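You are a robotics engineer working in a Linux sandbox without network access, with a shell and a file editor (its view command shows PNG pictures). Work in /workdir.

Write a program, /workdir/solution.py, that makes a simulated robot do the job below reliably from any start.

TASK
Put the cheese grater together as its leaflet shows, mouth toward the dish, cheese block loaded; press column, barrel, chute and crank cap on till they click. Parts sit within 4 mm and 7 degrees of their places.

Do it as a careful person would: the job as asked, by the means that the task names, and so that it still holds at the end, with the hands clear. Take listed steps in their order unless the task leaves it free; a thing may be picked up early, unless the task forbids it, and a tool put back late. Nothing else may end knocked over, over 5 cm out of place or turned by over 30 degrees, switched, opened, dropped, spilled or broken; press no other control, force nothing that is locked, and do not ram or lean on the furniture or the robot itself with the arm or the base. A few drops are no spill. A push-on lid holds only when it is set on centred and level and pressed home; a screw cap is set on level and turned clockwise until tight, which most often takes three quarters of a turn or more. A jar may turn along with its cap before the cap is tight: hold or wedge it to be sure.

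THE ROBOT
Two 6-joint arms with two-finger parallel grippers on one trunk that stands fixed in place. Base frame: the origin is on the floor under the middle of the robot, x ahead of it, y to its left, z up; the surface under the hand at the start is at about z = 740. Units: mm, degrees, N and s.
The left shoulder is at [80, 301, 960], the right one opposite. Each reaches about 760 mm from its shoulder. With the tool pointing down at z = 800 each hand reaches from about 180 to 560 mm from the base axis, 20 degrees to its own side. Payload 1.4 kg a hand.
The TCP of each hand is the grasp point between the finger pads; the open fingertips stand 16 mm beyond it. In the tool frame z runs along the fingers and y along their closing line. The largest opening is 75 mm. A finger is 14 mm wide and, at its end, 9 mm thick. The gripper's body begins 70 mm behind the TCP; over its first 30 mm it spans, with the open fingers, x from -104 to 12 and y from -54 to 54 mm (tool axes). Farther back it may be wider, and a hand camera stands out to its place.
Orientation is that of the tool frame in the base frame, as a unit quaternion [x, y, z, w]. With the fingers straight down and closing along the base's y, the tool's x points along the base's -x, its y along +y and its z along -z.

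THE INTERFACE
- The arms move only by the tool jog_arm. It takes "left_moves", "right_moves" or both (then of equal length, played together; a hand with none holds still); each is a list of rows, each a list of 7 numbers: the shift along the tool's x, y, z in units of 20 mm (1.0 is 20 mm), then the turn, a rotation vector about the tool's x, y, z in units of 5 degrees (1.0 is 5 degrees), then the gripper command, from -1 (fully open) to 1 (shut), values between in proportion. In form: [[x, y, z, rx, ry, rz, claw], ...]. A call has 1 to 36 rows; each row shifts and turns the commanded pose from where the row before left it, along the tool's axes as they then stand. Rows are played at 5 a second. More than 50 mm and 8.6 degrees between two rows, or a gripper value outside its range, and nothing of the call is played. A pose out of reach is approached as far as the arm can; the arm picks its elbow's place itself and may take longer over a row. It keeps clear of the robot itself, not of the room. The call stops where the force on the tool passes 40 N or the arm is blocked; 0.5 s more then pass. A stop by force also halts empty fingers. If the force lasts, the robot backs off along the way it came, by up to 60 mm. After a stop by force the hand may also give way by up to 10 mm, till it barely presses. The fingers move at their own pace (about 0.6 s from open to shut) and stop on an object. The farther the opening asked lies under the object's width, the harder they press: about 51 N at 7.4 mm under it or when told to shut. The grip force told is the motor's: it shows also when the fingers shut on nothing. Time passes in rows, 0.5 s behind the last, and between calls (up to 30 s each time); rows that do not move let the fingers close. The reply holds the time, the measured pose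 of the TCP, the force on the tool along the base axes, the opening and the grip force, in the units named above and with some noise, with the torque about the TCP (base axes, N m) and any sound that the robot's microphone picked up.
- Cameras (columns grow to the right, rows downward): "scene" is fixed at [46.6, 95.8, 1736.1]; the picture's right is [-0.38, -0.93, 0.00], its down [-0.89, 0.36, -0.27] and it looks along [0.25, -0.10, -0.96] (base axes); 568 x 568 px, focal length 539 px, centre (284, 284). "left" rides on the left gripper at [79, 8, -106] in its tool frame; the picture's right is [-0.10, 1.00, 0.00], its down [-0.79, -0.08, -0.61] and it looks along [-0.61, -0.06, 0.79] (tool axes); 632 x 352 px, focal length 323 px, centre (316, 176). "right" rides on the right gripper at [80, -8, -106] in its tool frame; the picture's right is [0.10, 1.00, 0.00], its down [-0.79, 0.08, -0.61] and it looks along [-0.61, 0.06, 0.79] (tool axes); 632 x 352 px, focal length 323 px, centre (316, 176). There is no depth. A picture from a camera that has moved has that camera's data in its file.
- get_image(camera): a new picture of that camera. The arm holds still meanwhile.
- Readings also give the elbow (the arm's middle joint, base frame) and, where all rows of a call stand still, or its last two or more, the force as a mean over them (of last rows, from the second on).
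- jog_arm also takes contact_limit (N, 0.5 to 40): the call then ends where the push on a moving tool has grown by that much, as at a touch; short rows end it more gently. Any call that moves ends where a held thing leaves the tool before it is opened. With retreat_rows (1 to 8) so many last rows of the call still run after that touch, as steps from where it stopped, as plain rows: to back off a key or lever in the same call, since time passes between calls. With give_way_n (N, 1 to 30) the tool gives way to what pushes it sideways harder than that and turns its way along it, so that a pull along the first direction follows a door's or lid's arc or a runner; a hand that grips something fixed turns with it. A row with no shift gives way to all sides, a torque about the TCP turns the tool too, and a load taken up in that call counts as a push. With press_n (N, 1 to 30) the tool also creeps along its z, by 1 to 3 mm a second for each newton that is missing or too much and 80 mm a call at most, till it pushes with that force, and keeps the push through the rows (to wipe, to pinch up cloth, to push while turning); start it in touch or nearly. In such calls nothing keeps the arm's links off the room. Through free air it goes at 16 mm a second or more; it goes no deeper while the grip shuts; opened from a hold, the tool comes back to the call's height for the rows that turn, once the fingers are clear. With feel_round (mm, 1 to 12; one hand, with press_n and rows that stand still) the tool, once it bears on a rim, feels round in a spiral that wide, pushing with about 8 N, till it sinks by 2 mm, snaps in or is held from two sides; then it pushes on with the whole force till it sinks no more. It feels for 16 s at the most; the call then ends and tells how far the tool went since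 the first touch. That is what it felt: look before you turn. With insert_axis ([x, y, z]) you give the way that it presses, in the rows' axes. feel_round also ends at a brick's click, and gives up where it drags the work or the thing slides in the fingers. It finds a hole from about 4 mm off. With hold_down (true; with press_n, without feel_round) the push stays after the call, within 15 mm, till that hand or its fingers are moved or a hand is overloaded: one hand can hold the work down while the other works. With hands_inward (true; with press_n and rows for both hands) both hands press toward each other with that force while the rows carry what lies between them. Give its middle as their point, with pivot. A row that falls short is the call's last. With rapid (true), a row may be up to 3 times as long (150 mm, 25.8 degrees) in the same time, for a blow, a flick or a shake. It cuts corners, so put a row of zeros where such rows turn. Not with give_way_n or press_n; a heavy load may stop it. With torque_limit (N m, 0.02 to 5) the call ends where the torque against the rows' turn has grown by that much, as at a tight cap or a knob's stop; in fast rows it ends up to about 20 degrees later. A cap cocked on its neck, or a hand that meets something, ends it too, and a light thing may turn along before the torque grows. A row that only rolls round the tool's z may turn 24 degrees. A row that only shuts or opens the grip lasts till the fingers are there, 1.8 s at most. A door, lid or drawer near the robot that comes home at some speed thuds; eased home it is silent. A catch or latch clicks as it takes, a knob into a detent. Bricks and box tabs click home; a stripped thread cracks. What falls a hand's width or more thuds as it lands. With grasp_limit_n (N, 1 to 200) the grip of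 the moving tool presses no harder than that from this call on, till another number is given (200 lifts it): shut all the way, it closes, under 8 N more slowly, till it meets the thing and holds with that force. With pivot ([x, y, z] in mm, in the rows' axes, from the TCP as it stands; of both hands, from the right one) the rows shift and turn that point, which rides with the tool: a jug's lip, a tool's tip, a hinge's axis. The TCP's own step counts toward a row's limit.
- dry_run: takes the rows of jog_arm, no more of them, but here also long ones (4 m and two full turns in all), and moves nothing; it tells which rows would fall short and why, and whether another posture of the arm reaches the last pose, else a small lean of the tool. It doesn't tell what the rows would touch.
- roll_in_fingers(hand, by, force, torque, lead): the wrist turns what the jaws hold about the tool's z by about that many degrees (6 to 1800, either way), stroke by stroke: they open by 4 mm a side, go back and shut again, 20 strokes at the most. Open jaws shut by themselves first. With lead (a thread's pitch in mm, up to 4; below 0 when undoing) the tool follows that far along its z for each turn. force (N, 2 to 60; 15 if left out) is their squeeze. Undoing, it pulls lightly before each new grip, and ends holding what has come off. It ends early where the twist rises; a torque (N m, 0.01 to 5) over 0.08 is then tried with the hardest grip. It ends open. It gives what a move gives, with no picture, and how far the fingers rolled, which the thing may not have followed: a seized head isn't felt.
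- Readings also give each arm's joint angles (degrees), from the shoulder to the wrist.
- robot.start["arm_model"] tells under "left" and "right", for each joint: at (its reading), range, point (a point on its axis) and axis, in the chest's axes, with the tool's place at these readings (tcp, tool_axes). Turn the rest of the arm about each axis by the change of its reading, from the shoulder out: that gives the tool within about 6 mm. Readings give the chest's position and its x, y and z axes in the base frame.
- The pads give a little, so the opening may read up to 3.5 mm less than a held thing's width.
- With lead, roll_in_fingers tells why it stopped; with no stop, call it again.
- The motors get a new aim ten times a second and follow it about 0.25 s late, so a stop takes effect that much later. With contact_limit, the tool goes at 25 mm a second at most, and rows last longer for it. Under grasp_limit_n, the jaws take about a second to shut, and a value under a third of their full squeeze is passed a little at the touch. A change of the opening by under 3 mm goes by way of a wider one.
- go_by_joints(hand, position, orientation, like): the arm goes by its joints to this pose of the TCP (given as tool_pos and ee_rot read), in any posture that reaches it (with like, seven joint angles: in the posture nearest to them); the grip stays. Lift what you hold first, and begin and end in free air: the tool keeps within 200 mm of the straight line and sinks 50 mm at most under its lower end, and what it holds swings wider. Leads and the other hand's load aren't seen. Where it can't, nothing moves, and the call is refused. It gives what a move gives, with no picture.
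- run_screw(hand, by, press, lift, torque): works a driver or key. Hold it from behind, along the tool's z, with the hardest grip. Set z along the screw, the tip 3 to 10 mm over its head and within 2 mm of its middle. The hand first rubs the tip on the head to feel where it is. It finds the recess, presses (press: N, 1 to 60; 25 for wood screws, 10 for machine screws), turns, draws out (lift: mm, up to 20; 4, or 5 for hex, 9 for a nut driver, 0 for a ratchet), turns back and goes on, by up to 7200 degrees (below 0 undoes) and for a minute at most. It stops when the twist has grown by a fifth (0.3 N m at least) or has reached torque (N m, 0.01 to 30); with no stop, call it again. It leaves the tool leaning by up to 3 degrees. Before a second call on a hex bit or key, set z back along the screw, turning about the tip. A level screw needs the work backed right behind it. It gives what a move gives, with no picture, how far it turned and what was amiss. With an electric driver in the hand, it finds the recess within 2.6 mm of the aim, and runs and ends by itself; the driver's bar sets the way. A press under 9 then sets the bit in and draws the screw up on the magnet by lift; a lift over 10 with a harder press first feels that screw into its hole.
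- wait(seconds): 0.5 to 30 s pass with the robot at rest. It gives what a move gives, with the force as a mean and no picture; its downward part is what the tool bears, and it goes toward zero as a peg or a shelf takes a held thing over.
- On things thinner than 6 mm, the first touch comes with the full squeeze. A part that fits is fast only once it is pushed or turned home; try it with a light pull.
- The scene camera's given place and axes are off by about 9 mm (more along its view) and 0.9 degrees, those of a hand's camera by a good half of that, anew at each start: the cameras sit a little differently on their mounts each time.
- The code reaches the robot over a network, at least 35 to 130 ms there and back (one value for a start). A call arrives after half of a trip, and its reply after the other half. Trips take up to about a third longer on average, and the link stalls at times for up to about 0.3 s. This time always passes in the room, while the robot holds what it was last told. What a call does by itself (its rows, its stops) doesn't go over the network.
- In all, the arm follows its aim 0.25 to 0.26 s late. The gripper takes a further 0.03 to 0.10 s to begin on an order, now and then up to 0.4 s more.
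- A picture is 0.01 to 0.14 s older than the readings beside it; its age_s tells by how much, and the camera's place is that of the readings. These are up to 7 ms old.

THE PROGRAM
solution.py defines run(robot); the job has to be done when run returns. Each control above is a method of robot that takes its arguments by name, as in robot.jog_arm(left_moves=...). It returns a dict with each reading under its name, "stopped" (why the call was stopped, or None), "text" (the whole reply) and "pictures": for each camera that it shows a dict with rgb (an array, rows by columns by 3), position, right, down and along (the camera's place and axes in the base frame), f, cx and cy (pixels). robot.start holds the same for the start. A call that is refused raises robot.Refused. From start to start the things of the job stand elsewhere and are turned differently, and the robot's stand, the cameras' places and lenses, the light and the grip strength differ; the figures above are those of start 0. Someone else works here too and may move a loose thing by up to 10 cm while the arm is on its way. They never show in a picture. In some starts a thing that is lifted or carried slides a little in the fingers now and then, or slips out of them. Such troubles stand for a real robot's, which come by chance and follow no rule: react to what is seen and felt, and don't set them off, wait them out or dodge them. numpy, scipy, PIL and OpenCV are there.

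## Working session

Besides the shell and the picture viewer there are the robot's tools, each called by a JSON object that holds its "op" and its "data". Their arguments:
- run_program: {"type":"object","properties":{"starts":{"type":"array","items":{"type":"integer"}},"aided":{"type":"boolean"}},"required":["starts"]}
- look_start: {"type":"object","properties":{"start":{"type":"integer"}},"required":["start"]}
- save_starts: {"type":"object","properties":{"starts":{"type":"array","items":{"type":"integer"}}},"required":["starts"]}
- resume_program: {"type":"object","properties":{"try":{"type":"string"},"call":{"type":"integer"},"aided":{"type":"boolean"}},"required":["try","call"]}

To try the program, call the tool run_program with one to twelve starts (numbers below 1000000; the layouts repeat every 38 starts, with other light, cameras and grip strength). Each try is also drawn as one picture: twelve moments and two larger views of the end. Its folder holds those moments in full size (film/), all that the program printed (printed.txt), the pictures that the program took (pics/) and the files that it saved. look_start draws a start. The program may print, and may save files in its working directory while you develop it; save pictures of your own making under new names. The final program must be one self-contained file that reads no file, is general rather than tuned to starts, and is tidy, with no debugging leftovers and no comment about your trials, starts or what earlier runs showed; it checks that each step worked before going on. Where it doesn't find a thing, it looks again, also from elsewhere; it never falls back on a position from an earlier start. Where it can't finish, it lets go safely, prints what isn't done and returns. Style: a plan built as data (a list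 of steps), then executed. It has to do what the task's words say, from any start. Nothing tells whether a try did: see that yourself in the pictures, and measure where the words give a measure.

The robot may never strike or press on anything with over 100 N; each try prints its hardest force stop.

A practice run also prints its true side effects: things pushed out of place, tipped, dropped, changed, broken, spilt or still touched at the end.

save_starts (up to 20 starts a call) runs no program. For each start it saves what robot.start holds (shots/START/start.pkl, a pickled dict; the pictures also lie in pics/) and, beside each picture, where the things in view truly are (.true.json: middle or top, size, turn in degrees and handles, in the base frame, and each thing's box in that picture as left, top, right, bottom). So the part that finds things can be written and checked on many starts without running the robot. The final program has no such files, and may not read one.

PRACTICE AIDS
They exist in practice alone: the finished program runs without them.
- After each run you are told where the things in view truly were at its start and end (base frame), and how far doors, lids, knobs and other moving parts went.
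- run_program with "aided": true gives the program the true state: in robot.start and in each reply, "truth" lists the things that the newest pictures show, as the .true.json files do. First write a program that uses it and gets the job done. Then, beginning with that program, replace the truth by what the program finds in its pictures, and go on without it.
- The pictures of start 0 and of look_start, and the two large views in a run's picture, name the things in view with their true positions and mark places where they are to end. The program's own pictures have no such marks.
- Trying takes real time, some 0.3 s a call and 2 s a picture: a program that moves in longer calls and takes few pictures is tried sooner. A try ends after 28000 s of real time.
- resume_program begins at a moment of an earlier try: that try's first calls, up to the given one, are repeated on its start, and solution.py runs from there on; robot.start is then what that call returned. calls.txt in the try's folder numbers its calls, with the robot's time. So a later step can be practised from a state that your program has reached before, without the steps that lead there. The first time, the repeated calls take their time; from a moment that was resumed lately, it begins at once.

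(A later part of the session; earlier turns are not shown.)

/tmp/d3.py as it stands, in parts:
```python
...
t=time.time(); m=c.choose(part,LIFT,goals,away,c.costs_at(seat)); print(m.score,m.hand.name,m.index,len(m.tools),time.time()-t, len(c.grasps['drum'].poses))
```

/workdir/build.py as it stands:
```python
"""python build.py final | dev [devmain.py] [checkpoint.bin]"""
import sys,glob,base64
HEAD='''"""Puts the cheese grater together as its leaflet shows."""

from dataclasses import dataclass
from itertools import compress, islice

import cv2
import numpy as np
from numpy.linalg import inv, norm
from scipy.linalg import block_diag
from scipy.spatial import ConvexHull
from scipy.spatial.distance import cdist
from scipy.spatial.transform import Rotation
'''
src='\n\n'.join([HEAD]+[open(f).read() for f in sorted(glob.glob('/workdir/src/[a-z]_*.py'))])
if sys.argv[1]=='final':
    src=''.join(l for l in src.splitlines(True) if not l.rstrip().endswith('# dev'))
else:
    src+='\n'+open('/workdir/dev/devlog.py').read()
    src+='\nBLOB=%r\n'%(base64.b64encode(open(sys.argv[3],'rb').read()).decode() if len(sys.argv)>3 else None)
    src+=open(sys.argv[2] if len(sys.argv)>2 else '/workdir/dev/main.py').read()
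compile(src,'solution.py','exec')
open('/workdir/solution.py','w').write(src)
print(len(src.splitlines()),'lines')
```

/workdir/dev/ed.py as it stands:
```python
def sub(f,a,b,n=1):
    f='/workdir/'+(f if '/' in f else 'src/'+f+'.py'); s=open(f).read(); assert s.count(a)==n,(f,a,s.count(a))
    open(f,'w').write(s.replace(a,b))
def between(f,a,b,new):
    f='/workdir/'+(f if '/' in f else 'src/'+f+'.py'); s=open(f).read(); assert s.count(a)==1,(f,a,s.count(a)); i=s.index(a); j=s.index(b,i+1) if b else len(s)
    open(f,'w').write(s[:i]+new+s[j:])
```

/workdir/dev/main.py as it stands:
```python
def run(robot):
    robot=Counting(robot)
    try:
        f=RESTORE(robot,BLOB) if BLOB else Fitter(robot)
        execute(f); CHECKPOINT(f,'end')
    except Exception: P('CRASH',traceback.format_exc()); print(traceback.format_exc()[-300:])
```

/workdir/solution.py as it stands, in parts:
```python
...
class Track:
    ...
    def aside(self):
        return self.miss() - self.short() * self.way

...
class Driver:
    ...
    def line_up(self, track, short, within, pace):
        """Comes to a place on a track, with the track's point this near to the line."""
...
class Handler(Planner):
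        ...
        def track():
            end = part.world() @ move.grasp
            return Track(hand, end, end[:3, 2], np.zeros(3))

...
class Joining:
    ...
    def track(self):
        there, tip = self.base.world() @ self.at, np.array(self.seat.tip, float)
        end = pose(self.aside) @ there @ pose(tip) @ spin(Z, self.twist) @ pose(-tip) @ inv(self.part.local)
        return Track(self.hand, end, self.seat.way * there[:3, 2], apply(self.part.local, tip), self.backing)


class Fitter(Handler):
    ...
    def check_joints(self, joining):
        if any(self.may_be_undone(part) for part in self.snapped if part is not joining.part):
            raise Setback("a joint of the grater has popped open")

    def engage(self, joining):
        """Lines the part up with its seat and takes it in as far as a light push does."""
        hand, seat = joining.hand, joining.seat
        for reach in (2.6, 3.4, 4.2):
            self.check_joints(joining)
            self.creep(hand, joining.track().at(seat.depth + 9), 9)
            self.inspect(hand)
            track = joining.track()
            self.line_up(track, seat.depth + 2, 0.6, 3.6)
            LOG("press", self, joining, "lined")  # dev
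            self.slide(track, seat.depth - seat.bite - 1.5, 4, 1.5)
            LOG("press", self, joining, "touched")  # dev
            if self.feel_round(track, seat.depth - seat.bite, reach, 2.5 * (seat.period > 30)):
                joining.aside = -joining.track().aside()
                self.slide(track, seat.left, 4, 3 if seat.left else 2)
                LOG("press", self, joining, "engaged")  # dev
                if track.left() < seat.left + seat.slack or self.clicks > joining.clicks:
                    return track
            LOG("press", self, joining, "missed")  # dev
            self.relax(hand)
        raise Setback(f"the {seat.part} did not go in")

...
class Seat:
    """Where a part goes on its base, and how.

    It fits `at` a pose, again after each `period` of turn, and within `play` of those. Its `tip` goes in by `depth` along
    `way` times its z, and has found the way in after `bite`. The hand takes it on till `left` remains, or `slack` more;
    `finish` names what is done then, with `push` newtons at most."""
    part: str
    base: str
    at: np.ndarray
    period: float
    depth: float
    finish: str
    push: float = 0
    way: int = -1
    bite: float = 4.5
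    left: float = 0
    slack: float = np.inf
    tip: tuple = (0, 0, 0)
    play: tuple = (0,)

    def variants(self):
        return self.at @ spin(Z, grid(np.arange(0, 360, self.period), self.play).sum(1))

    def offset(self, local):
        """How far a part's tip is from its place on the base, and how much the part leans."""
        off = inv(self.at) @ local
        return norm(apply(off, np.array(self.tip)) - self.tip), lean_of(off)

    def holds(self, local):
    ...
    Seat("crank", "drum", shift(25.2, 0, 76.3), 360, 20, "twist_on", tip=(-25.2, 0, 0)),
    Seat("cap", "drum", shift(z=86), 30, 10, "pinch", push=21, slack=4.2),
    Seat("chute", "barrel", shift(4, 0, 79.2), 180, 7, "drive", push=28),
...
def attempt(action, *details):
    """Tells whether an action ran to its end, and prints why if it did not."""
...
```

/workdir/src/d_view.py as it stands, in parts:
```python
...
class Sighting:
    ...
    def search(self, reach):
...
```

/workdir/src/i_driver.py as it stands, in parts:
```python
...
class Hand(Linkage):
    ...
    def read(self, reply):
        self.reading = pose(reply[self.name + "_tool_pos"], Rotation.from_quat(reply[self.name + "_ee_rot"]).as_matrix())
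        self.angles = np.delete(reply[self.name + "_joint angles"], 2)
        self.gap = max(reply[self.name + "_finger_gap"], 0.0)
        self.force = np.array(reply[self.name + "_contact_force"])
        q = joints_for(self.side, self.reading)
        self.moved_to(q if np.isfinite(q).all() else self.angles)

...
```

View /workdir/view/a.png

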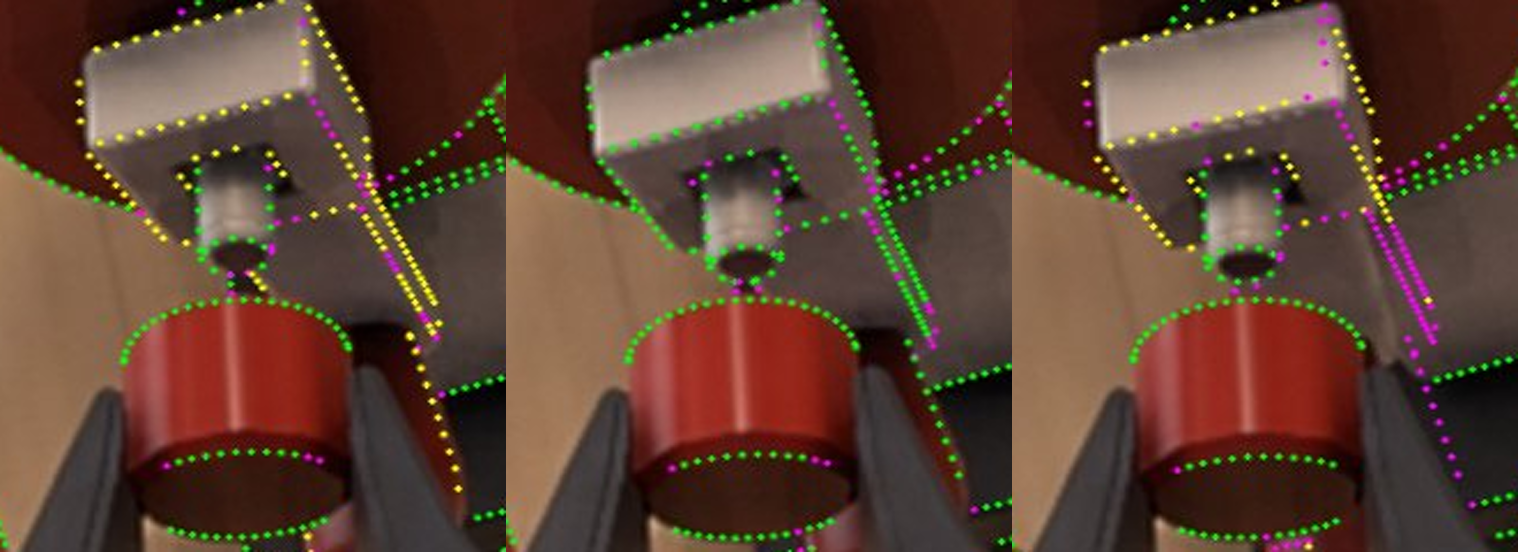

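```bash
cd /workdir && cat > /tmp/eng.py <<'E'
import glob,re,sys,numpy as np,collections
part=sys.argv[1]
tot=collections.Counter()
for f in sorted(glob.glob('/workdir/runs/03[4-7]_start*/log.txt')):
    L=open(f).read().splitlines(); out=[]; feels=[]; on=False
    for l in L:
        m=re.search(r'PRESS (\w+) (\w+) left (\S+)',l)
        if m and m[2]==part:
            if m[1]=='touched': on=True; feels=[]; t=float(m[3])
            elif m[1] in('engaged','missed') and on:
                on=False
                if m[1]=='engaged':
                    if feels:
                        out.append(f'E{len(feels)}(t{t:.1f} want {feels[-1][0]} at {feels[-1][1]})'); tot['felt']+=1
                    else: out.append('D'); tot['direct']+=1
                else: out.append(f'M{len(feels)}(t{t:.1f})'); tot['miss']+=1
        m=re.search(r'feel .*want (\[.*?\]) at (\[.*?\])',l)
        if m and on: feels.append((re.sub(' +',' ',m[1]),re.sub(' +',' ',m[2])))
    if out!=['D']: print(f.split('/')[3],' '.join(out))
print(tot)
E
python /tmp/eng.py cap; python /tmp/eng.py chute
```

```text
034_start191 E6(t9.8 want [-1.4 -0.1 0.1] at [-2.5 -0.1 0.9])
034_start197 E2(t7.3 want [0.7 0. 0.4] at [3.1 0.1 3.5]) M21(t8.9) D
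034_start206 E11(t8.4 want [ 1.6 -0.8 0.6] at [ 1.3 -0.6 -1.6])
034_start223 E13(t10.3 want [-1.5 -0.6 1.3] at [-0.6 -0.1 2.6])
035_start246 E12(t9.2 want [-1.1 0.3 1.5] at [-2.6 0.8 1.8]) D D
035_start249 M21(t11.2) M36(t12.0) M55(t12.3) D
035_start254 E8(t9.5 want [-0.3 -0. 1.6] at [ 1.4 -0.2 2.9])
035_start255 
036_start275 E13(t9.6 want [-1.7 -0. 1.1] at [-3.3 -0. 1.8])
036_start288 
036_start299 
037_start268 M21(t9.8) D
037_start270 M21(t8.0) E21(t8.1 want [-0.3 -0.2 2.6] at [-0.4 -0.2 2.5])
037_start272 M21(t10.6) E22(t9.4 want [ 0.4 -0.1 2.6] at [ 1.2 -0.1 3.1])
037_start277 M21(t11.0) M36(t10.5) M55(t10.8) M5(t9.1) D
037_start278 M21(t10.7) M36(t10.6) M55(t10.7) D
Counter({'direct': 39, 'miss': 14, 'felt': 9})
034_start191 E5(t6.7 want [-1. -0.7 -0. ] at [ 0.4 -0.3 -0. ])
034_start196 E4(t6.5 want [-0.1 -1.1 -0. ] at [-0.3 -0.6 -0. ])
034_start197 E4(t5.3 want [-0.1 -1.1 0. ] at [-0.4 -1.2 0. ])
034_start200 M21(t7.1) E7(t6.7 want [-1. 1.1 0. ] at [-2. 1.1 0. ])
034_start201 M21(t5.9) E7(t6.5 want [-1. 1.1 -0. ] at [-1.4 1.7 -0. ])
034_start206 
034_start207 
034_start212 M21(t5.3) E1(t6.5 want [-0.2 0.5 -0. ] at [-0.4 0.3 -0. ])
034_start215 E7(t6.9 want [-1. 1.1 -0. ] at [-1.1 1.2 -0. ])
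034_start223 E4(t7.3 want [-0.1 -1.1 0. ] at [-0.9 -1.4 0. ])
035_start241 E6(t7.6 want [-1.4 0.2 0. ] at [-0.7 0.5 0. ])
035_start243 M21(t6.7) M36(t5.8) E7(t7.7 want [-1. 1.1 -0. ] at [-0.9 0.6 -0. ])
035_start249 E18(t6.4 want [-2.3 0.5 0. ] at [-2. 0.8 0. ])
035_start254 E12(t6.5 want [ 1.6 -1.1 -0. ] at [ 0.7 -1. -0. ])
035_start255 
035_start259 E5(t6.4 want [-1. -0.7 -0. ] at [-0.5 0.1 0. ])
035_start260 M21(t6.1) D
035_start262 M21(t7.5) E12(t6.4 want [ 1.6 -1.1 -0. ] at [ 0.6 -1.2 -0. ])
035_start263 E5(t6.9 want [-1. -0.7 -0. ] at [-0.3 0.4 0. ])
036_start271 E7(t5.8 want [-1. 1.1 -0. ] at [-1.7 0.6 -0. ])
036_start274 M21(t6.8) D
036_start275 M21(t6.1) E18(t5.9 want [-2.3 0.5 -0. ] at [-2.6 0. -0. ])
036_start282 E4(t6.5 want [-0.1 -1.1 -0. ] at [-0.8 -0.5 -0. ])
036_start283 M21(t6.8) D
036_start288 
036_start291 M2(t5.4) D
036_start296 E8(t6.7 want [-0.2 1.6 0. ] at [-1.4 1.7 0. ])
036_start299 
037_start268 E3(t6.4 want [ 0.7 -0.7 -0. ] at [ 0.7 -0.6 -0. ])
037_start269 M21(t6.1) M36(t5.9) E44(t7.2 want [2.7 2.6 0.1] at [2.2 3.2 0.1])
037_start270 E16(t7.5 want [-1.8 -1.4 -0. ] at [-2.6 -0. 0. ])
037_start272 E8(t6.8 want [-0.2 1.6 0. ] at [ 0.8 -0.1 0. ])
037_start276 M21(t6.4) D
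037_start279 M21(t7.4) M2(t5.9) E5(t6.7 want [-1. -0.7 0. ] at [-1.3 -0.8 0. ])
037_start299 E2(t6.6 want [ 0.7 0.3 -0. ] at [ 0.6 0.4 -0. ])
Counter({'felt': 25, 'direct': 18, 'miss': 16})
```

```bash
cd /workdir && cat src/j_cell.py
```

```text
# ---------------------------------------------------------------- looking and travelling

SURVEY = (("right", 350, -200), ("right", 520, -130), ("right", 560, 50), ("right", 330, 40),
          ("left", 330, 330), ("left", 520, 330), ("left", 600, 200), ("left", 430, 150), ("left", 290, 170))
FRINGE = (("left", 260, 370), ("left", 250, 110), ("right", 250, -30), ("right", 260, -200))
REST = np.array([0.0, -25, 102, 78, 90, 0])


class Cell(Driver):
    """The robot, with what it knows of its surroundings."""

    def __init__(self, robot):
        self.scene, self.room, self.rng = Scene(), Room(), np.random.default_rng(0)
        self.parts, self.belief, self.span = self.scene.parts, self.scene.belief, None
        super().__init__(robot, self.belief)

    def space(self, without=(), hand=None):
        """What is to be kept clear of: the room, the parts that are not in a hand, and the arm beside this one."""
        placed = [(part.shape, part.world()) for part in self.scene.known() if part not in without and part.bearer not in self.hands]
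        if self.span is None:
            placed.append((CLUTTER, HERE))
        return Space(self.room, placed, self.other(hand).balls() if hand else None, [part.shape for part in self.loose()])

    def route(self, hand, goal, margin=18):
        space, extra = self.space(hand=hand), hand.load_balls()
        return find_route(lambda q: space.clearance(arm_balls(hand.frames_at(q), extra)), hand.q, goal, self.rng, margin)

    def travel(self, hand, goal):
        """Goes through free air to these joint angles."""
        if leeway(goal) < -8:
            raise Setback(f"the {hand.name} hand does not reach there")
        for margin in (18, 11, 5):
            if route := self.route(hand, goal, margin):
                return self.follow(hand, route)
        raise Setback(f"no way was found for the {hand.name} arm")

    def go(self, hand, target):
        self.travel(hand, joints_for(hand.side, hand.reading_at(target)))

    def park(self, hand):
        if np.abs(hand.q - REST).max() > 5:
            self.travel(hand, REST)

    def look(self, hand, seek=()):
        view = self.picture(hand)
        view.block_fingers(inv(hand.camera.local), hand.gap)
        view.screens = [(Screen(carried(inv(hand.camera.world()), self.other(hand).balls())), HERE)]
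        matches = self.scene.study(view, hand.camera, seek)
        self.room.study(view, hand.camera.world(), [(part.shape, inv(hand.camera.world()) @ part.world()) for part in self.scene.known()])
        self.view = view
        if "hopper" in matches:
            self.room.mill = self.parts["hopper"].world()[1, 3] - 85
        LOG("look", self, hand, view, matches)  # dev
        return matches

    def find_fingers(self, hand):
        """Finds how the camera sits on the hand."""
        for gap in (0, 30, OPEN):
            self.set_gap(hand, gap)
            match = best_match(self.picture(hand), finger_shape(hand.gap), *self.belief.doubt(hand.camera, hand), [])
            LOG("fingers", self, hand, match)  # dev
            if match and match.support > 0.45:
                self.belief.learn(hand.camera, hand, match.seen_at, *match.evidence())

    def viewpoint(self, hand, point, distance, whim, side):
        """The joint angles from which the camera best sees a point from this side, in the upper half of its picture."""
        heading = np.degrees(np.arctan2(*(point - shoulder(hand.side))[1::-1]))
        yaw, tilt, lean = grid(np.arange(-90, 91, 15), np.arange(-20, 61, 10), (-25, 0, 25)).T
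        eye = apply(hand.camera.local, distance * unit((0, -0.22, 1)))
        tools = pose(point) @ spin(Z, heading) @ spin(X, lean) @ spin(Y, -tilt) @ spin(Z, yaw) @ DOWN @ pose(-eye)
        joints = hand.joints_at(tools)
        space, askew = self.space(hand=hand), np.abs(tilt + 5) + np.abs(lean)
        if side is not None:
            lines = unit((tools @ hand.camera.local)[:, :3, 3] - point)
            sight = np.r_[point, 0] + np.c_[lines, 0 * yaw][:, None] * np.linspace(60, distance, 8)[:, None]
            askew = 0.2 * askew + 90 * norm(lines - unit(side), axis=1) - 3 * np.minimum(space.clearance(sight), 10)
        costs = askew + 0.3 * np.abs(yaw) + whim * self.rng.normal(size=len(yaw))
        usable = np.flatnonzero(leeway(joints) > 6)
        if len(usable):
            balls = arm_balls(hand.frames_at(joints[usable]), hand.load_balls())
            usable = usable[space.clearance(balls) > 15]
        return joints[usable[costs[usable].argmin()]] if len(usable) else None

    def look_at(self, hand, point, distance, whim=0, seek=(), side=None):
        for farther in (0, 40, 80, 140):
            joints = self.viewpoint(hand, np.array(point, float), distance + farther, whim, side)
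            if joints is not None and (route := self.route(hand, joints)):
                self.follow(hand, route)
                return self.look(hand, seek)
        return {}

    def look_across(self, hand, point):
        """Looks at a point near one hand with the other hand's camera, across the first one's line of sight."""
        other = self.other(hand)
        across = unit(np.cross(point - hand.camera.world()[:3, 3], Z))
        across *= np.sign(across @ (shoulder(other.side) - shoulder(hand.side) - 200 * X))
        self.set_gap(other, OPEN)
        return self.look_at(other, point, 220, side=across + 0.5 * Z)

    def sweep(self, done, whim, seek=()):
        """Looks over the table, hand by hand, till `done` says that it is enough."""
        for name, x, y in SURVEY + FRINGE * (whim > 0):
            if done():
                return
            hand = self.hands[name == "right"]
            self.park(self.other(hand))
            self.look_at(hand, np.r_[(x, y) + whim * self.rng.normal(size=2), TABLE], 370 - whim, whim, seek)

    def find_borders(self):
        """Looks again for the mill, the leaflet and the wall, if they have not been seen."""
        borders = ((1, 350, -250, lambda: self.parts["hopper"].sightings > 1), (1, 660, 20, lambda: self.room.seen(PALE)),
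                   (0, 660, 180, lambda: self.room.seen(PALE)), (0, 450, 420, lambda: self.room.seen(BLUE)))
        for index, x, y, seen in borders * 3:
            if not seen():
                self.park(self.hands[1 - index])
                self.look_at(self.hands[index], np.r_[(x, y) + 20 * self.rng.normal(size=2), TABLE], 380, 15)

    def loose(self):
        return [part for part in self.scene.known() if part.bearer is None and part.name not in ("foot", "hopper")]

    def missing(self):
        return [part for part in self.parts.values()
                if part.name != "hopper" and (part.local is None or part.bearer is None and part.sightings < 2)]

    def parts_found(self):
        return self.span is not None and not self.missing()

    def find_parts(self):
        """Looks till every part has been seen twice: first where it last was, then all over the table."""
        if self.span is None:
            for hand in self.hands:
                self.find_fingers(hand)
            self.sweep(lambda: False, 0)
            self.find_borders()
        for whim in (0, 20, 40):
            for part in self.missing() * 3:
                place = part.world()[:2, 3] if part.known() else part.last_place
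                if part in self.missing() and place is not None:
                    hand = self.hands[int(place[1] < 60)]
                    self.park(self.other(hand))
                    self.look_at(hand, np.r_[place, TABLE], 320, 25)
            self.sweep(lambda: not self.missing(), whim + 10)
            for part in self.missing():
                if part.local is None and (whim or part.last_place is not None):
                    part.lose(toppled=True)
        if self.missing():
            raise Setback("not found: " + ", ".join(part.name for part in self.missing()))
        if self.span is None:
            places = [part.world()[:2, 3] for part in self.loose()]
            self.span = np.min(places, 0), np.max(places, 0)


CLUTTER = Shape()
CLUTTER.prism([(300, 500, 0), (300, 500, 105)], standing(500, 0, 0))
CLUTTER.done()
```

```bash
cd /workdir && for p in crank drum barrel column cheese pusher dish; do echo "== $p"; python /tmp/eng.py $p | grep "M[0-9]\|Counter" | cut -c1-200; done; cat runs/03[4-7]_start*/log.txt | grep SETBACK | sed 's/^\[[^]]*\] //' | sed 's/the \(left\|right\)/the X/' | cut -c1-150 | sort | uniq -c | sort -rn | head -40
```

```text
== crank
Counter({'direct': 48})
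== drum
Counter({'direct': 43, 'felt': 3})
== barrel
Counter({'direct': 47})
== column
Counter({'direct': 46, 'felt': 1})
== cheese
Counter({'direct': 42, 'felt': 1})
== pusher
Counter({'direct': 39, 'felt': 4})
== dish
Counter({'direct': 48})
      8 SETBACK fetch < fit < attempt :: <run_path>.Setback: no grasp takes the drum to its place
      6 SETBACK stand_up < attempt :: <run_path>.Setback: the cap cannot be stood up
      6 SETBACK fetch < fit < attempt :: <run_path>.Setback: no grasp takes the cap to its place
      6 SETBACK check_joints < engage < fit < attempt :: <run_path>.Setback: a joint of the grater has popped open
      4 SETBACK step_to < creep < engage < fit < attempt :: <run_path>.Setback: the X hand met something
      4 SETBACK seize < move_foot < attempt :: <run_path>.Setback: the foot is not seen where it was
      3 SETBACK seize < press_again < fit < attempt :: <run_path>.Setback: the cap was not caught
      3 SETBACK seize < press_again < fit < attempt :: <run_path>.Setback: the cap is not seen where it was
      3 SETBACK sees_held < inspect < hover < fit < attempt :: <run_path>.Setback: the column slipped from the fingers
      3 SETBACK engage < fit < attempt :: <run_path>.Setback: the cap did not go in
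      2 SETBACK step_to < creep < line_up < engage < fit < attempt :: <run_path>.Setback: the X hand met something
      2 SETBACK seize < pick < fetch < fit < attempt :: <run_path>.Setback: the cheese is not seen where it was
      2 SETBACK seize < pick < fetch < fit < attempt :: <run_path>.Setback: the cap is not seen where it was
      2 SETBACK sees_held < way_down < set_down < fetch < fetch2 < fit :: <run_path>.Setback: the crank slipped from the fingers
      2 SETBACK sees_held < inspect < hover < fit < attempt :: <run_path>.Setback: the pusher slipped from the fingers
      2 SETBACK hover < fit < attempt :: <run_path>.Setback: the grater is not where it was
      2 SETBACK fetch < fit < attempt :: <run_path>.Setback: the drum could not be taken the X way
      2 SETBACK complete < fit < attempt :: <run_path>.Setback: the cap did not click
      1 SETBACK world < read_square < fetch < fetch2 < fit < attempt :: <run_path>.Setback: the drum is not where it was
      1 SETBACK step_to < line_up < rake < fp2 < attempt :: <run_path>.Setback: the X hand met something
      1 SETBACK step_to < creep < line_up < rake < fp2 < fetch :: <run_path>.Setback: the X hand met something
      1 SETBACK step_to < creep < line_up < attempt :: <run_path>.Setback: the X hand met something
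      1 SETBACK seize < pick < shift_part < set_aside < make_room < fetch :: <run_path>.Setback: the pusher is not seen where it was
      1 SETBACK seize < pick < shift_part < set_aside < make_room < fetch :: <run_path>.Setback: the drum is not seen where it was
      1 SETBACK seize < pick < pick2 < fetch < fetch2 < fit :: <run_path>.Setback: the pusher is not seen where it was
      1 SETBACK seize < pick < fetch < fit < attempt :: <run_path>.Setback: the dish is not seen where it was
      1 SETBACK seize < pick < fetch < fit < attempt :: <run_path>.Setback: the crank is not seen where it was
      1 SETBACK sees_held < way_down < set_down < shift_part < set_aside < move_foot :: <run_path>.Setback: the pusher slipped from the fingers
      1 SETBACK sees_held < way_down < set_down < fetch < fetch2 < fit :: <run_path>.Setback: the drum slipped from the fingers
      1 SETBACK sees_held < inspect < hover < fit < attempt :: <run_path>.Setback: the cheese slipped from the fingers
      1 SETBACK sees_held < inspect < hover < fit < attempt :: <run_path>.Setback: the cap slipped from the fingers
      1 SETBACK pinch < complete < fit < attempt :: <run_path>.Setback: the cap did not click
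      1 SETBACK jog < nudge < step_to < creep < pick < pick2 :: <run_path>.Setback: a move was stopped: stopped in row 4 (left hand): the held thing left the 
      1 SETBACK jog < nudge < step_to < creep < pick < pick2 :: <run_path>.Setback: a move was stopped: stopped in row 2 (left hand): the held thing left the 
      1 SETBACK jog < nudge < step_to < creep < pick < fetch :: <run_path>.Setback: a move was stopped: stopped in row 3 (right hand): the held thing left the
      1 SETBACK jog < nudge < step_to < creep < pick < fetch :: <run_path>.Setback: a move was stopped: stopped in row 3 (left hand): the held thing left the 
      1 SETBACK jog < nudge < step_to < creep < line_up < attempt :: <run_path>.Setback: a move was stopped: stopped in row 3 (right hand): the held thing lef
      1 SETBACK jog < follow < travel < go < set_down < fetch :: <run_path>.Setback: a move was stopped: stopped in row 9 (left hand): the held thing left the
      1 SETBACK jog < follow < travel < go < set_down < fetch :: <run_path>.Setback: a move was stopped: stopped in row 26 (right hand): the held thing left t
      1 SETBACK jog < follow < follow2 < travel < go < set_down :: <run_path>.Setback: a move was stopped: stopped in row 24 (left hand): the held thing left 
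```

```bash
cd /workdir && cat src/l_skills.py
```

```text
# ---------------------------------------------------------------- handling the parts

class Handler(Planner):
    def read_square(self):
        """Looks at the drum's shaft from close by, and turns the drum's frame to the flats of its square if they are seen."""
        drum, scores = self.parts["drum"], np.zeros(len(ROLLS))
        there = drum.world()
        point, axis = apply(there, 82 * Z), there[:3, 2]
        across = unit(np.cross(axis, Z + 0.3 * X))
        sides = [axis + spoke for spoke in spokes(3)] if axis[2] > 0.7 else [axis + 1.3 * Z + k * across for k in (-0.8, 0.8, 0)]
        for hand in sorted(self.hands, key=lambda hand: norm(point - shoulder(hand.side))):
            if scores.max() < 0.3 and any(self.viewpoint(hand, point, distance, 0, sides[0]) is not None for distance in (170, 250)):
                self.park(self.other(hand))
                self.set_gap(hand, OPEN)
                for side in sides:
                    if "drum" in self.look_at(hand, point, 170, side=side):
                        scores += self.scene.square_scores(self.view, hand.camera)
                        LOG("square", self, ROLLS[scores.argmax()], scores.max())  # dev
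        if scores.any() and drum.known():
            drum.roll(ROLLS[scores.argmax()])
        turns = drum.world() @ spin(Z, (0, 90, 180, 270))
        drum.roll(90 * turns[:, 2, 0].argmin())
        LOG("rolled", self, drum)  # dev

    def seize(self, part, move):
        """Brings the fingers round a part, looking on the way, and shuts them."""
        hand, planned = move.hand, part.world()

        def track():
            end = part.world() @ move.grasp
            return Track(hand, end, end[:3, 2], np.zeros(3))

        self.park(self.other(hand))
        self.set_gap(hand, move.gap)
        self.go(hand, track().at(HOVER))
        for back, seek in ((24, [part.name] * (part.name != "drum" and part.bearer is None)), (0, [])):
            unseen = part.name not in self.look(hand, seek) and back > 0
            if unseen and (part.misses or not self.restlessness) or max(apart(planned, part.world())) > 12:
                part.sightings = 1
                raise Setback(f"the {part.name} is not seen where it was")
            try:
                self.line_up(track(), back, 2.0 if back else 0.9, 16 if back else 8)
            except Setback:
                move.grasps.shun(move.grasp)
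                raise
        self.set_gap(hand, 0, grasp_limit_n=SQUEEZE.get(part.name, 200))
        if not -5 < hand.gap - move.width < 3:
            move.grasps.shun(move.grasp)
            self.set_gap(hand, move.gap)
            part.sightings = 1
            raise Setback(f"the {part.name} was not caught")
        hand.held, hand.grip, hand.move, move.origin = part, hand.gap, move, planned
        in_pads = to_step(inv(hand.world()) @ part.world() @ move.grasp) * (1, 0, 1, 0, 1, 0)
        play, into = 0.3 if move.grasps.flats[move.index] else 1.8, adjoint(move.grasp)
        part.put(hand, from_step(in_pads) @ inv(move.grasp), into @ spread(1, 0.5, 1, play, 1.5, play) @ into.T)

    def pick(self, part, move, away):
        self.seize(part, move)
        move.hand.haven = pose(away) @ move.hand.world()
        self.creep(move.hand, move.hand.haven, 23)
        self.inspect(move.hand)

    def sees_held(self, hand):
        """Looks at what the hand holds, and lower down if it is not where it was."""
        part, was, down = hand.held, hand.held.local, -hand.world()[2, :3]
        for drop, slide in ((0, 1.2), (0, 5), (12, 5), (24, 5), (36, 5), (48, 5)):
            if hand.notice_loss():
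                raise Setback(f"the {part.name} slipped from the fingers")
            part.local, into = pose(drop * down) @ was, adjoint(inv(was))
            self.belief.forget(part.slot, into @ spread(slide, 0.2, slide, 0.15 * slide, 2 * slide, 0.15 * slide) @ into.T, 1.0)
            if part.name in self.look(hand):
                return True
        part.local = was
        return False

    def inspect(self, hand):
        if not self.sees_held(hand):
            raise Setback(f"the {hand.held.name} is not seen in the fingers")
        if abs(hand.gap - hand.grip) > 2.5 or norm(apply(hand.held.local, hand.move.grasp[:3, 3])) > 10:
            raise Setback(f"the {hand.held.name} has slid in the fingers")

    def release(self, hand):
        self.set_gap(hand, hand.move.gap)
        hand.held, hand.haven = None, hand.world() @ shift(z=-HOVER)

    def withdraw(self, hand):
        if apart(hand.world(), hand.haven)[0] > 4:
            self.creep(hand, hand.haven, 19)

    def set_down(self, hand, there):
        """Lowers the held part to a pose on the table. If it is not seen, or has turned too far in the fingers for that,
        the hand comes down as planned and feels for the table."""
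        part = hand.held

        def way_down():
            seen, end = self.sees_held(hand), there @ inv(part.local)
            joints = hand.joints_at(np.array([end, end @ shift(z=-HOVER)]))
            balls = arm_balls(hand.frames_at(joints[0]), finger_balls(hand.gap))
            exact = seen and leeway(joints).min() > 0 and self.space([part]).clearance(balls) > -6
            end = end if exact else there @ hand.move.grasp
            return Track(hand, end, -Z, apply(inv(end) @ there, part.shape.middle)), 3 if exact else 55

        down, short = way_down()
        self.go(hand, down.at(short + 40))
        down, short = way_down()
        attempt(self.line_up, down, short, 1.5, 14)
        attempt(self.slide, down, -4, 2, 2)
        self.relax(hand)
        self.release(hand)
        part.lay(there, 3, 3)
        self.withdraw(hand)
        if part.name not in self.look(hand, [part.name] * (part.name != "drum")):
            part.sightings = 0

    def put_away(self, hand):
        """Sets what the hand holds down on a free spot."""
        part, move = hand.held, hand.move
        self.park(self.other(hand))
        for places in self.stops(part):
            scores = move.grasps.rate(hand, self.space([part]), places, LIFT)[:, move.index]
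            if scores.max() > 0:
                return self.set_down(hand, places[scores.argmax()])
        self.set_down(hand, move.origin)

    def set_aside(self, part, stand, shunned=None):
        """Moves a loose part to a spot from which it can be taken with the grater on this stand; tells whether anything moved."""
        goals, reach = np.zeros((0, 4, 4)), np.zeros(0)
        for places in self.stops(part, shunned):
            places = places[places[:, 2, 2] > 0.99]
            goals, reach = np.vstack([goals, places]), np.r_[reach, self.reach_later(part, places, stand)]
            if np.sum(reach > 34) > 2 * len(places):
                break
        return self.shift_part(part, goals, np.minimum(36 - reach, 99), -10)

    def shift_part(self, part, goals, costs, least):
        """Carries a loose part to the best of these poses on the table, or to a stop on the way, if that scores enough."""
        wish = part, LIFT, goals, LIFT, costs[:, None]
        if not len(goals):
            return False
        move = self.choose(*wish)
        if move.score < 8 and self.make_room(wish, move.score):
            return True
        if move.score > least:
            self.pick(part, move, LIFT)
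            self.set_down(move.hand, goals[move.goal] if move.stop is None else move.stop)
        return move.score > least

    def make_room(self, wish, score):
        """Sets aside a loose part without which a carry would be much easier; tells whether there was one."""
        part, _, goals, *_ = wish
        others = [other for other in self.loose() if other is not part and other not in self.waiting]
        others = sorted(others, key=lambda other: min(apart(other.world(), there)[0] for there in (part.world(), goals[0])))[:4]
        if not others or self.choose(*wish, without=others).score <= score + 6:
            return False
        for count in range(1, len(others) + 1):
            move = self.choose(*wish, without=others[:count])
            if move.score > score + 6:
                hands = carried(move.tools, np.vstack([PALM_BALLS, (0, 0, -20, 45), (-70, 0, -55, 40)])).reshape(-1, 4)
                self.waiting.append(part)
                try:
                    return self.set_aside(others[count - 1], self.parts["foot"].world(), hands)
                finally:
                    self.waiting.pop()
        return False

    def rake(self, part):
        """Sets the shut fingertips on a part that is hard to get at, and drags it toward the open."""
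        hand, tool, drag = self.choose_drag(part)
        planned = part.world()[:3, 3]
        self.park(self.other(hand))
        self.set_gap(hand, 0)
        self.go(hand, pose(LIFT) @ tool)
        self.look(hand)
        track = Track(hand, pose(part.world()[:3, 3] - planned) @ tool, -Z, 16 * Z)
        part.local = pose(drag) @ part.local
        part.lose(toppled=True)
        self.line_up(track, 3, 1.2, 14)
        self.slide(track, -9, 5, 1.5)
        for _ in range(10):
            if norm(track.aside()) < 8:
                track.end = pose(drag / 10) @ track.end
                self.nudge({hand: track.turns(max(track.short() - 0.3, -9))})
                LOG("slide", self, track)  # dev
        self.relax(hand)
        hand.haven = pose(LIFT) @ hand.world()
        self.withdraw(hand)
        self.set_gap(hand, OPEN)

    def toppled(self):
        return [part for part in self.loose() if part.name != "drum" and lean_of(part.world()) > 60]

    def all_upright(self):
        return not self.toppled()

    def stand_up(self):
        """Turns a toppled part as far toward upright as a hand can, and lets it settle on a free spot."""
        part = self.toppled()[0]
        spots = np.array([*islice(self.spots(part, part.shape.radius + 10), 3)]).reshape(-1, 1, 4, 4)
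        for leans in np.array([(0, 13, 26), (39, 50, 62), (88, 102, 117)])[:3 if lean_of(part.world()) > 120 else 2]:
            turns = YAWS[:, None, None] @ pose(rotation=turning(spokes(4)[:, None] * leans[:, None]))
            goals = (spots @ part.shape.resting(turns.reshape(-1, 4, 4))).reshape(-1, 4, 4)
            if self.shift_part(part, goals, 0.2 * (lean_of(goals) - leans[0]), 10 - self.restlessness):
                return
        self.rake(part)

    def grater_has_room(self):
        return self.parts["dish"].bearer is not None or not self.hemmed_in()

    def give_grater_room(self):
        if not any(self.set_aside(part, self.parts["foot"].world()) for part in self.hemmed_in()):
            raise Setback("a part is in the grater's way and cannot be moved")

    def foot_stands_well(self):
        foot = self.parts["foot"]
        return self.parts["column"].bearer is foot or self.ease(foot.world()) > 24

    def move_foot(self):
        """Drags the foot by its peg as far as the grip holds, or first clears a part out of its way."""
        foot = self.parts["foot"]
        move, way, blockers = self.choose_stand()
        LOG("stand", self, way[0], way[-1], blockers)  # dev
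        swept = carried(way, grid(np.linspace(-70, 70, 7), (-35, 0, 35), [8], [15])).reshape(-1, 4)
        if blockers:
            if not self.set_aside(blockers[0], way[-1], swept):
                raise Setback(f"the {blockers[0].name} is in the foot's way and cannot be moved")
            return
        hand = move.hand
        self.seize(foot, move)
        start, count = foot.world(), int(np.add(*apart(way[0], way[-1])) / 8) + 1
        for there in dragging(start, standing(*way[-1, :2, 3], yaw_of(way[-1])), [*np.arange(1, count) / count, 1, 1]):
            self.nudge({hand: hand.turns_for(shift(z=1) @ there @ inv(foot.local), 0 * Z) + hand.lag - hand.idle_lag()})
            if abs(hand.gap - hand.grip) > 2:
                break
        self.let_go_of_foot(hand)
        self.withdraw(hand)
        self.look(hand, ["foot"])

    def let_go_of_foot(self, hand):
        foot = hand.held
        self.relax(hand)
        foot.lay(standing(*foot.world()[:2, 3], yaw_of(foot.world())), 4, 4)
        foot.sightings = 0
        self.release(hand)

    def recover(self):
        """Gets both hands empty and into free air."""
        self.relax(*self.hands)
        for hand in self.hands:
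            if hand.held is self.parts["foot"]:
                self.let_go_of_foot(hand)
            hand.notice_loss()
            self.withdraw(hand)
        for hand in self.hands:
            if hand.held:
                self.put_away(hand)

    def hands_clear(self):
        return all(not hand.held and np.abs(hand.q - REST).max() <= 5 for hand in self.hands)

    def stand_clear(self):
        for hand in self.hands:
            self.park(hand)
```

```bash
cd /workdir && grep -H "SETBACK.*engage.*met something" runs/03[4-7]_start*/log.txt | cut -c1-140; f=$(grep -l "SETBACK step_to < creep < engage" runs/03[5-7]_start*/log.txt | tail -1); grep -B22 -m1 "SETBACK step_to < creep < engage" $f | grep -v "stops so" | cut -c1-200
```

```text
runs/036_start299/log.txt:[80 120s] SETBACK step_to < creep < engage < fit < attempt :: <run_path>.Setback: the left hand met something
runs/036_start299/log.txt:[134 197s] SETBACK step_to < creep < line_up < engage < fit < attempt :: <run_path>.Setback: the left hand met som
runs/036_start299/log.txt:[192 274s] SETBACK step_to < creep < engage < fit < attempt :: <run_path>.Setback: the left hand met something
runs/036_start299/log.txt:[243 347s] SETBACK step_to < creep < engage < fit < attempt :: <run_path>.Setback: the left hand met something
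runs/036_start299/log.txt:[301 424s] SETBACK step_to < creep < line_up < engage < fit < attempt :: <run_path>.Setback: the left hand met som
runs/036_start299/log.txt:[349 497s] SETBACK step_to < creep < engage < fit < attempt :: <run_path>.Setback: the left hand met something
[65 95s]  jog l 3 sum [0. 0. 0. 0. 0. 0.] at [589.5 138.5 772.5] F [0.4 0.3 0.3] gap 5.2 {'grasp_limit_n': 20} 
[66 96s]  jog l 3 sum [ -8.7  -5.3 -19.8  -0.5   0.4   0.1] at [586.4 140.2 790.7] F [-0.3  0.4 -3.1] gap 5.2  
[66 96s]   step l miss [ 3.2 -1.7  4.3] 0.5 lag [ 0.  -0.2 -0.9  0.8  0.1  0.2]
[67 98s]  jog l 3 sum [-12.3 -10.7 -21.5   0.4  -0.3   0. ] at [589.9 138.  817.3] F [ 3.5 -0.8 -3. ] gap 5.2  
[67 98s]   step l miss [-0.4  0.5  0.2] 0.3 lag [ 0.  -0.5  0.5  0.1  0.1  0.2]
[68 98s]  jog l 1 sum [0. 0. 0. 0. 0. 0.] at [589.6 138.  817.2] F [ 1.8 -0.9 -2.6] gap 5.2  
[69 98s] LOOK l drum:0.60/311/4 dish:0.71/203/5 cap:0.85/93/1 pusher:0.94/29/1 | miss [] lost []
[69 98s]    held [  16.8  -23.8   36.1   41.8 -140.4    7.9]
[70 103s]  jog l 16 sum [  99.4  117.  -106.4   24.9   11.5   37.5] at [416.  254.1 819.6] F [0.5 0.5 1.5] gap 5.2  
[71 104s]  jog l 1 sum [0. 0. 0. 0. 0. 0.] at [416.  254.1 819.6] F [-0.4 -0.4  1.8] gap 5.2  
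[72 104s] LOOK l foot:0.54/298/5 dish:0.70/204/2 drum:0.69/128/3 cheese:0.87/109/3 column:0.73/109/1 cap:0.88/93/0 hopper:0.85/29/0 | miss [] lost [] crank(s0.52 n70 u2 c0.94 v0.42)
[72 104s]    held [  17.5  -23.5   35.5   41.9 -139.9    7.7]
[73 110s]  jog r 21 sum [-104.7  401.3  381.2  -35.2  -26.7  -43.4] at [362.9 146.1 820.5] F [-0.7 -0.5  3.3] gap 74.9  
[74 110s]  jog r 1 sum [0. 0. 0. 0. 0. 0.] at [362.9 146.1 820.4] F [-1.4  0.   1.9] gap 74.9  
[75 110s] LOOK r drum:0.58/287/0 dish:0.71/212/14 pusher:0.66/202/3 barrel:0.78/193/1 cap:0.81/81/0 | miss ['foot'] lost [] foot(s0.49 n209 u2 c0.99 v0.73)
[76 116s]  jog r 21 sum [ 110.5 -387.4 -392.6   35.6   26.9   42.4] at [ 264.9 -294.9 1074.2] F [1.8 0.4 1.6] gap 74.9  
[77 117s]  jog l 2 sum [ 2.7  1.7  7.6  0.4 -0.3  0.2] at [415.4 253.4 810.6] F [-0.2 -0.7  1.7] gap 5.2  
[77 117s]   step l miss [ 0.2  0.3 -0.9] 0.2 lag [-0.1  0.2  0.2 -0.8 -0.3 -0.3]
[78 118s]  jog l 2 sum [ 3.1  1.   8.5  0.5 -0.2  0.6] at [419.2 248.9 806.8] F [-2.4  4.1 15.4] gap 5.4  
[78 118s]   step l miss [-2.7  3.9 -5.3] 1.7 lag [ 0.1  0.7  0.2 -0.4  1.  -0.7]
[79 119s]  jog l 2 sum [-2.  -1.8 -1.6  0.5 -0.3 -0.3] at [419.5 248.5 807.7] F [-2.1  1.4  7.4] gap 5.3  
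[80 120s]  jog l 2 sum [-2.1 -1.1 -1.5  0.3 -0.4 -0.2] at [419.8 249.1 808.1] F [1.6 0.8 3.3] gap 5.3  
[80 120s] SETBACK step_to < creep < engage < fit < attempt :: <run_path>.Setback: the left hand met something
```

```bash
cd /workdir && rm -rf /tmp/src_037 && cp -r src /tmp/src_037 && python - <<'E'
exec(open('/workdir/dev/ed.py').read())
sub('m_fitting','''        for reach in (2.6, 3.4, 4.2):
            self.check_joints(joining)
''','''        for rise, reach in seat.searches:
            self.check_joints(joining)
            joining.aside = rise * Z
''')
sub('m_fitting','joining.aside = -joining.track().aside()','joining.aside = joining.aside - joining.track().aside()')
sub('z_main','''    `finish` names what is done then, with `push` newtons at most."""''','''    `finish` names what is done then, with `push` newtons at most. Each of the `searches` for the way in is aimed higher by
    its first figure, and feels round as far as its second."""''')
sub('z_main','''    play: tuple = (0,)
''','''    play: tuple = (0,)
    searches: tuple = ((0, 2.6), (0, 3.4), (0, 4.2))
''')
sub('z_main','''"pinch", push=21, slack=4.2),''','''"pinch", push=21, slack=4.2,
         searches=((0.5, 2.4), (2.5, 2.4), (-1.5, 2.4), (4, 2.4), (1, 3.4))),''')
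sub('l_skills','''        self.line_up(track, 3, 1.2, 14)
''','''        attempt(self.line_up, track, 6, 1.2, 14)
''')
E
python build.py final; python -m pyflakes solution.py 2>&1 | head; grep -n "LOG\|DEBUG\|DOUBT\|CHECKPOINT\|traceback\|open(\|print(" solution.py; awk 'length>140' solution.py | wc -l; grep -n "#" solution.py | head -30
```

```text
2558 lines
python3.13: No module named pyflakes
2531:        print(f"setback: {setback}")
2556:        print("not done:", "; ".join(later.aim for later in left or [step]))
2558:        print("the grater is put together")
3
15:# ---------------------------------------------------------------- poses
16:# A pose is a 4 x 4 matrix; a step is a shift (mm) and a rotation vector (degrees).
98:# ---------------------------------------------------------------- the arms' linkage
149:# ---------------------------------------------------------------- shapes
319:# ---------------------------------------------------------------- the parts
320:# Each has its origin in the middle of the face that it stands on.
359:# For each: the colours that its mark shows, the main one first; its other colours; the mark, a level ring
360:# (x, y, z, radius); the turn after which it looks the same; the share of its edges that a picture should bear out.
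375:# The turns (rotation vectors) by which each may come to lie when it is not upright.
388:# Two parts look alike either way up, but for a socket underneath: points just inside its rim, and just outside.
393:# A finger's outline in the tool frame, from its inner face outward: along its back, and along the far edge of its pad.
415:# ---------------------------------------------------------------- pictures
690:# ---------------------------------------------------------------- what the robot believes
888:# ---------------------------------------------------------------- the scene
1009:# ---------------------------------------------------------------- free space
1010:# The arm and the hand are sets of balls (x, y, z, radius).
1153:# ---------------------------------------------------------------- grasps
1253:# ---------------------------------------------------------------- moving the arms
1537:# ---------------------------------------------------------------- looking and travelling
1692:# ---------------------------------------------------------------- choosing hands, grasps and stops
1872:# ---------------------------------------------------------------- handling the parts
2132:# ---------------------------------------------------------------- putting the parts together
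2440:# ---------------------------------------------------------------- the job
```

```bash
cd /workdir && cat > dev/lint.py <<'E'
import ast,builtins,re,symtable,collections
src=open('/workdir/solution.py').read(); tree=ast.parse(src)
top=symtable.symtable(src,'s','exec'); glob={s.get_name() for s in top.get_symbols() if s.is_assigned() or s.is_imported() or s.is_namespace()}
used=collections.Counter()
def walk(t):
    for s in t.get_symbols():
        if s.is_referenced() and (s.is_global() or t is top):
            used[s.get_name()]+=1
            if s.get_name() not in glob and not hasattr(builtins,s.get_name()): print('UNDEFINED',s.get_name(),t.get_name())
    for c in t.get_children(): walk(c)
walk(top)
print('unused globals',[g for g in glob if not used[g]])
attrs=collections.Counter(n.attr for n in ast.walk(tree) if isinstance(n,ast.Attribute) and isinstance(n.ctx,ast.Load))
strs={n.value for n in ast.walk(tree) if isinstance(n,ast.Constant) and isinstance(n.value,str)}
for c in tree.body:
    if isinstance(c,ast.ClassDef):
        for f in c.body:
            if isinstance(f,ast.FunctionDef) and not f.name.startswith('__') and not attrs[f.name] and f.name not in strs: print('unused method',c.name,f.name)
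print('stored only',{n.attr for n in ast.walk(tree) if isinstance(n,ast.Attribute) and isinstance(n.ctx,ast.Store) and not attrs[n.attr]})
for f in ast.walk(tree):
    if isinstance(f,ast.FunctionDef):
        st={n.id for n in ast.walk(f) if isinstance(n,ast.Name) and isinstance(n.ctx,ast.Store)}|{a.arg for a in f.args.args}
        ld={n.id for n in ast.walk(f) if isinstance(n,ast.Name) and isinstance(n.ctx,ast.Load)}
        if st-ld-{'_','self'}: print('unused local',f.name,st-ld-{'_','self'})
print('long',[i+1 for i,l in enumerate(src.splitlines()) if len(l)>140])
E
python dev/lint.py
```

```text
unused globals ['run']
stored only set()
unused local hides {'_eye'}
long [1020, 1187, 1829]
```

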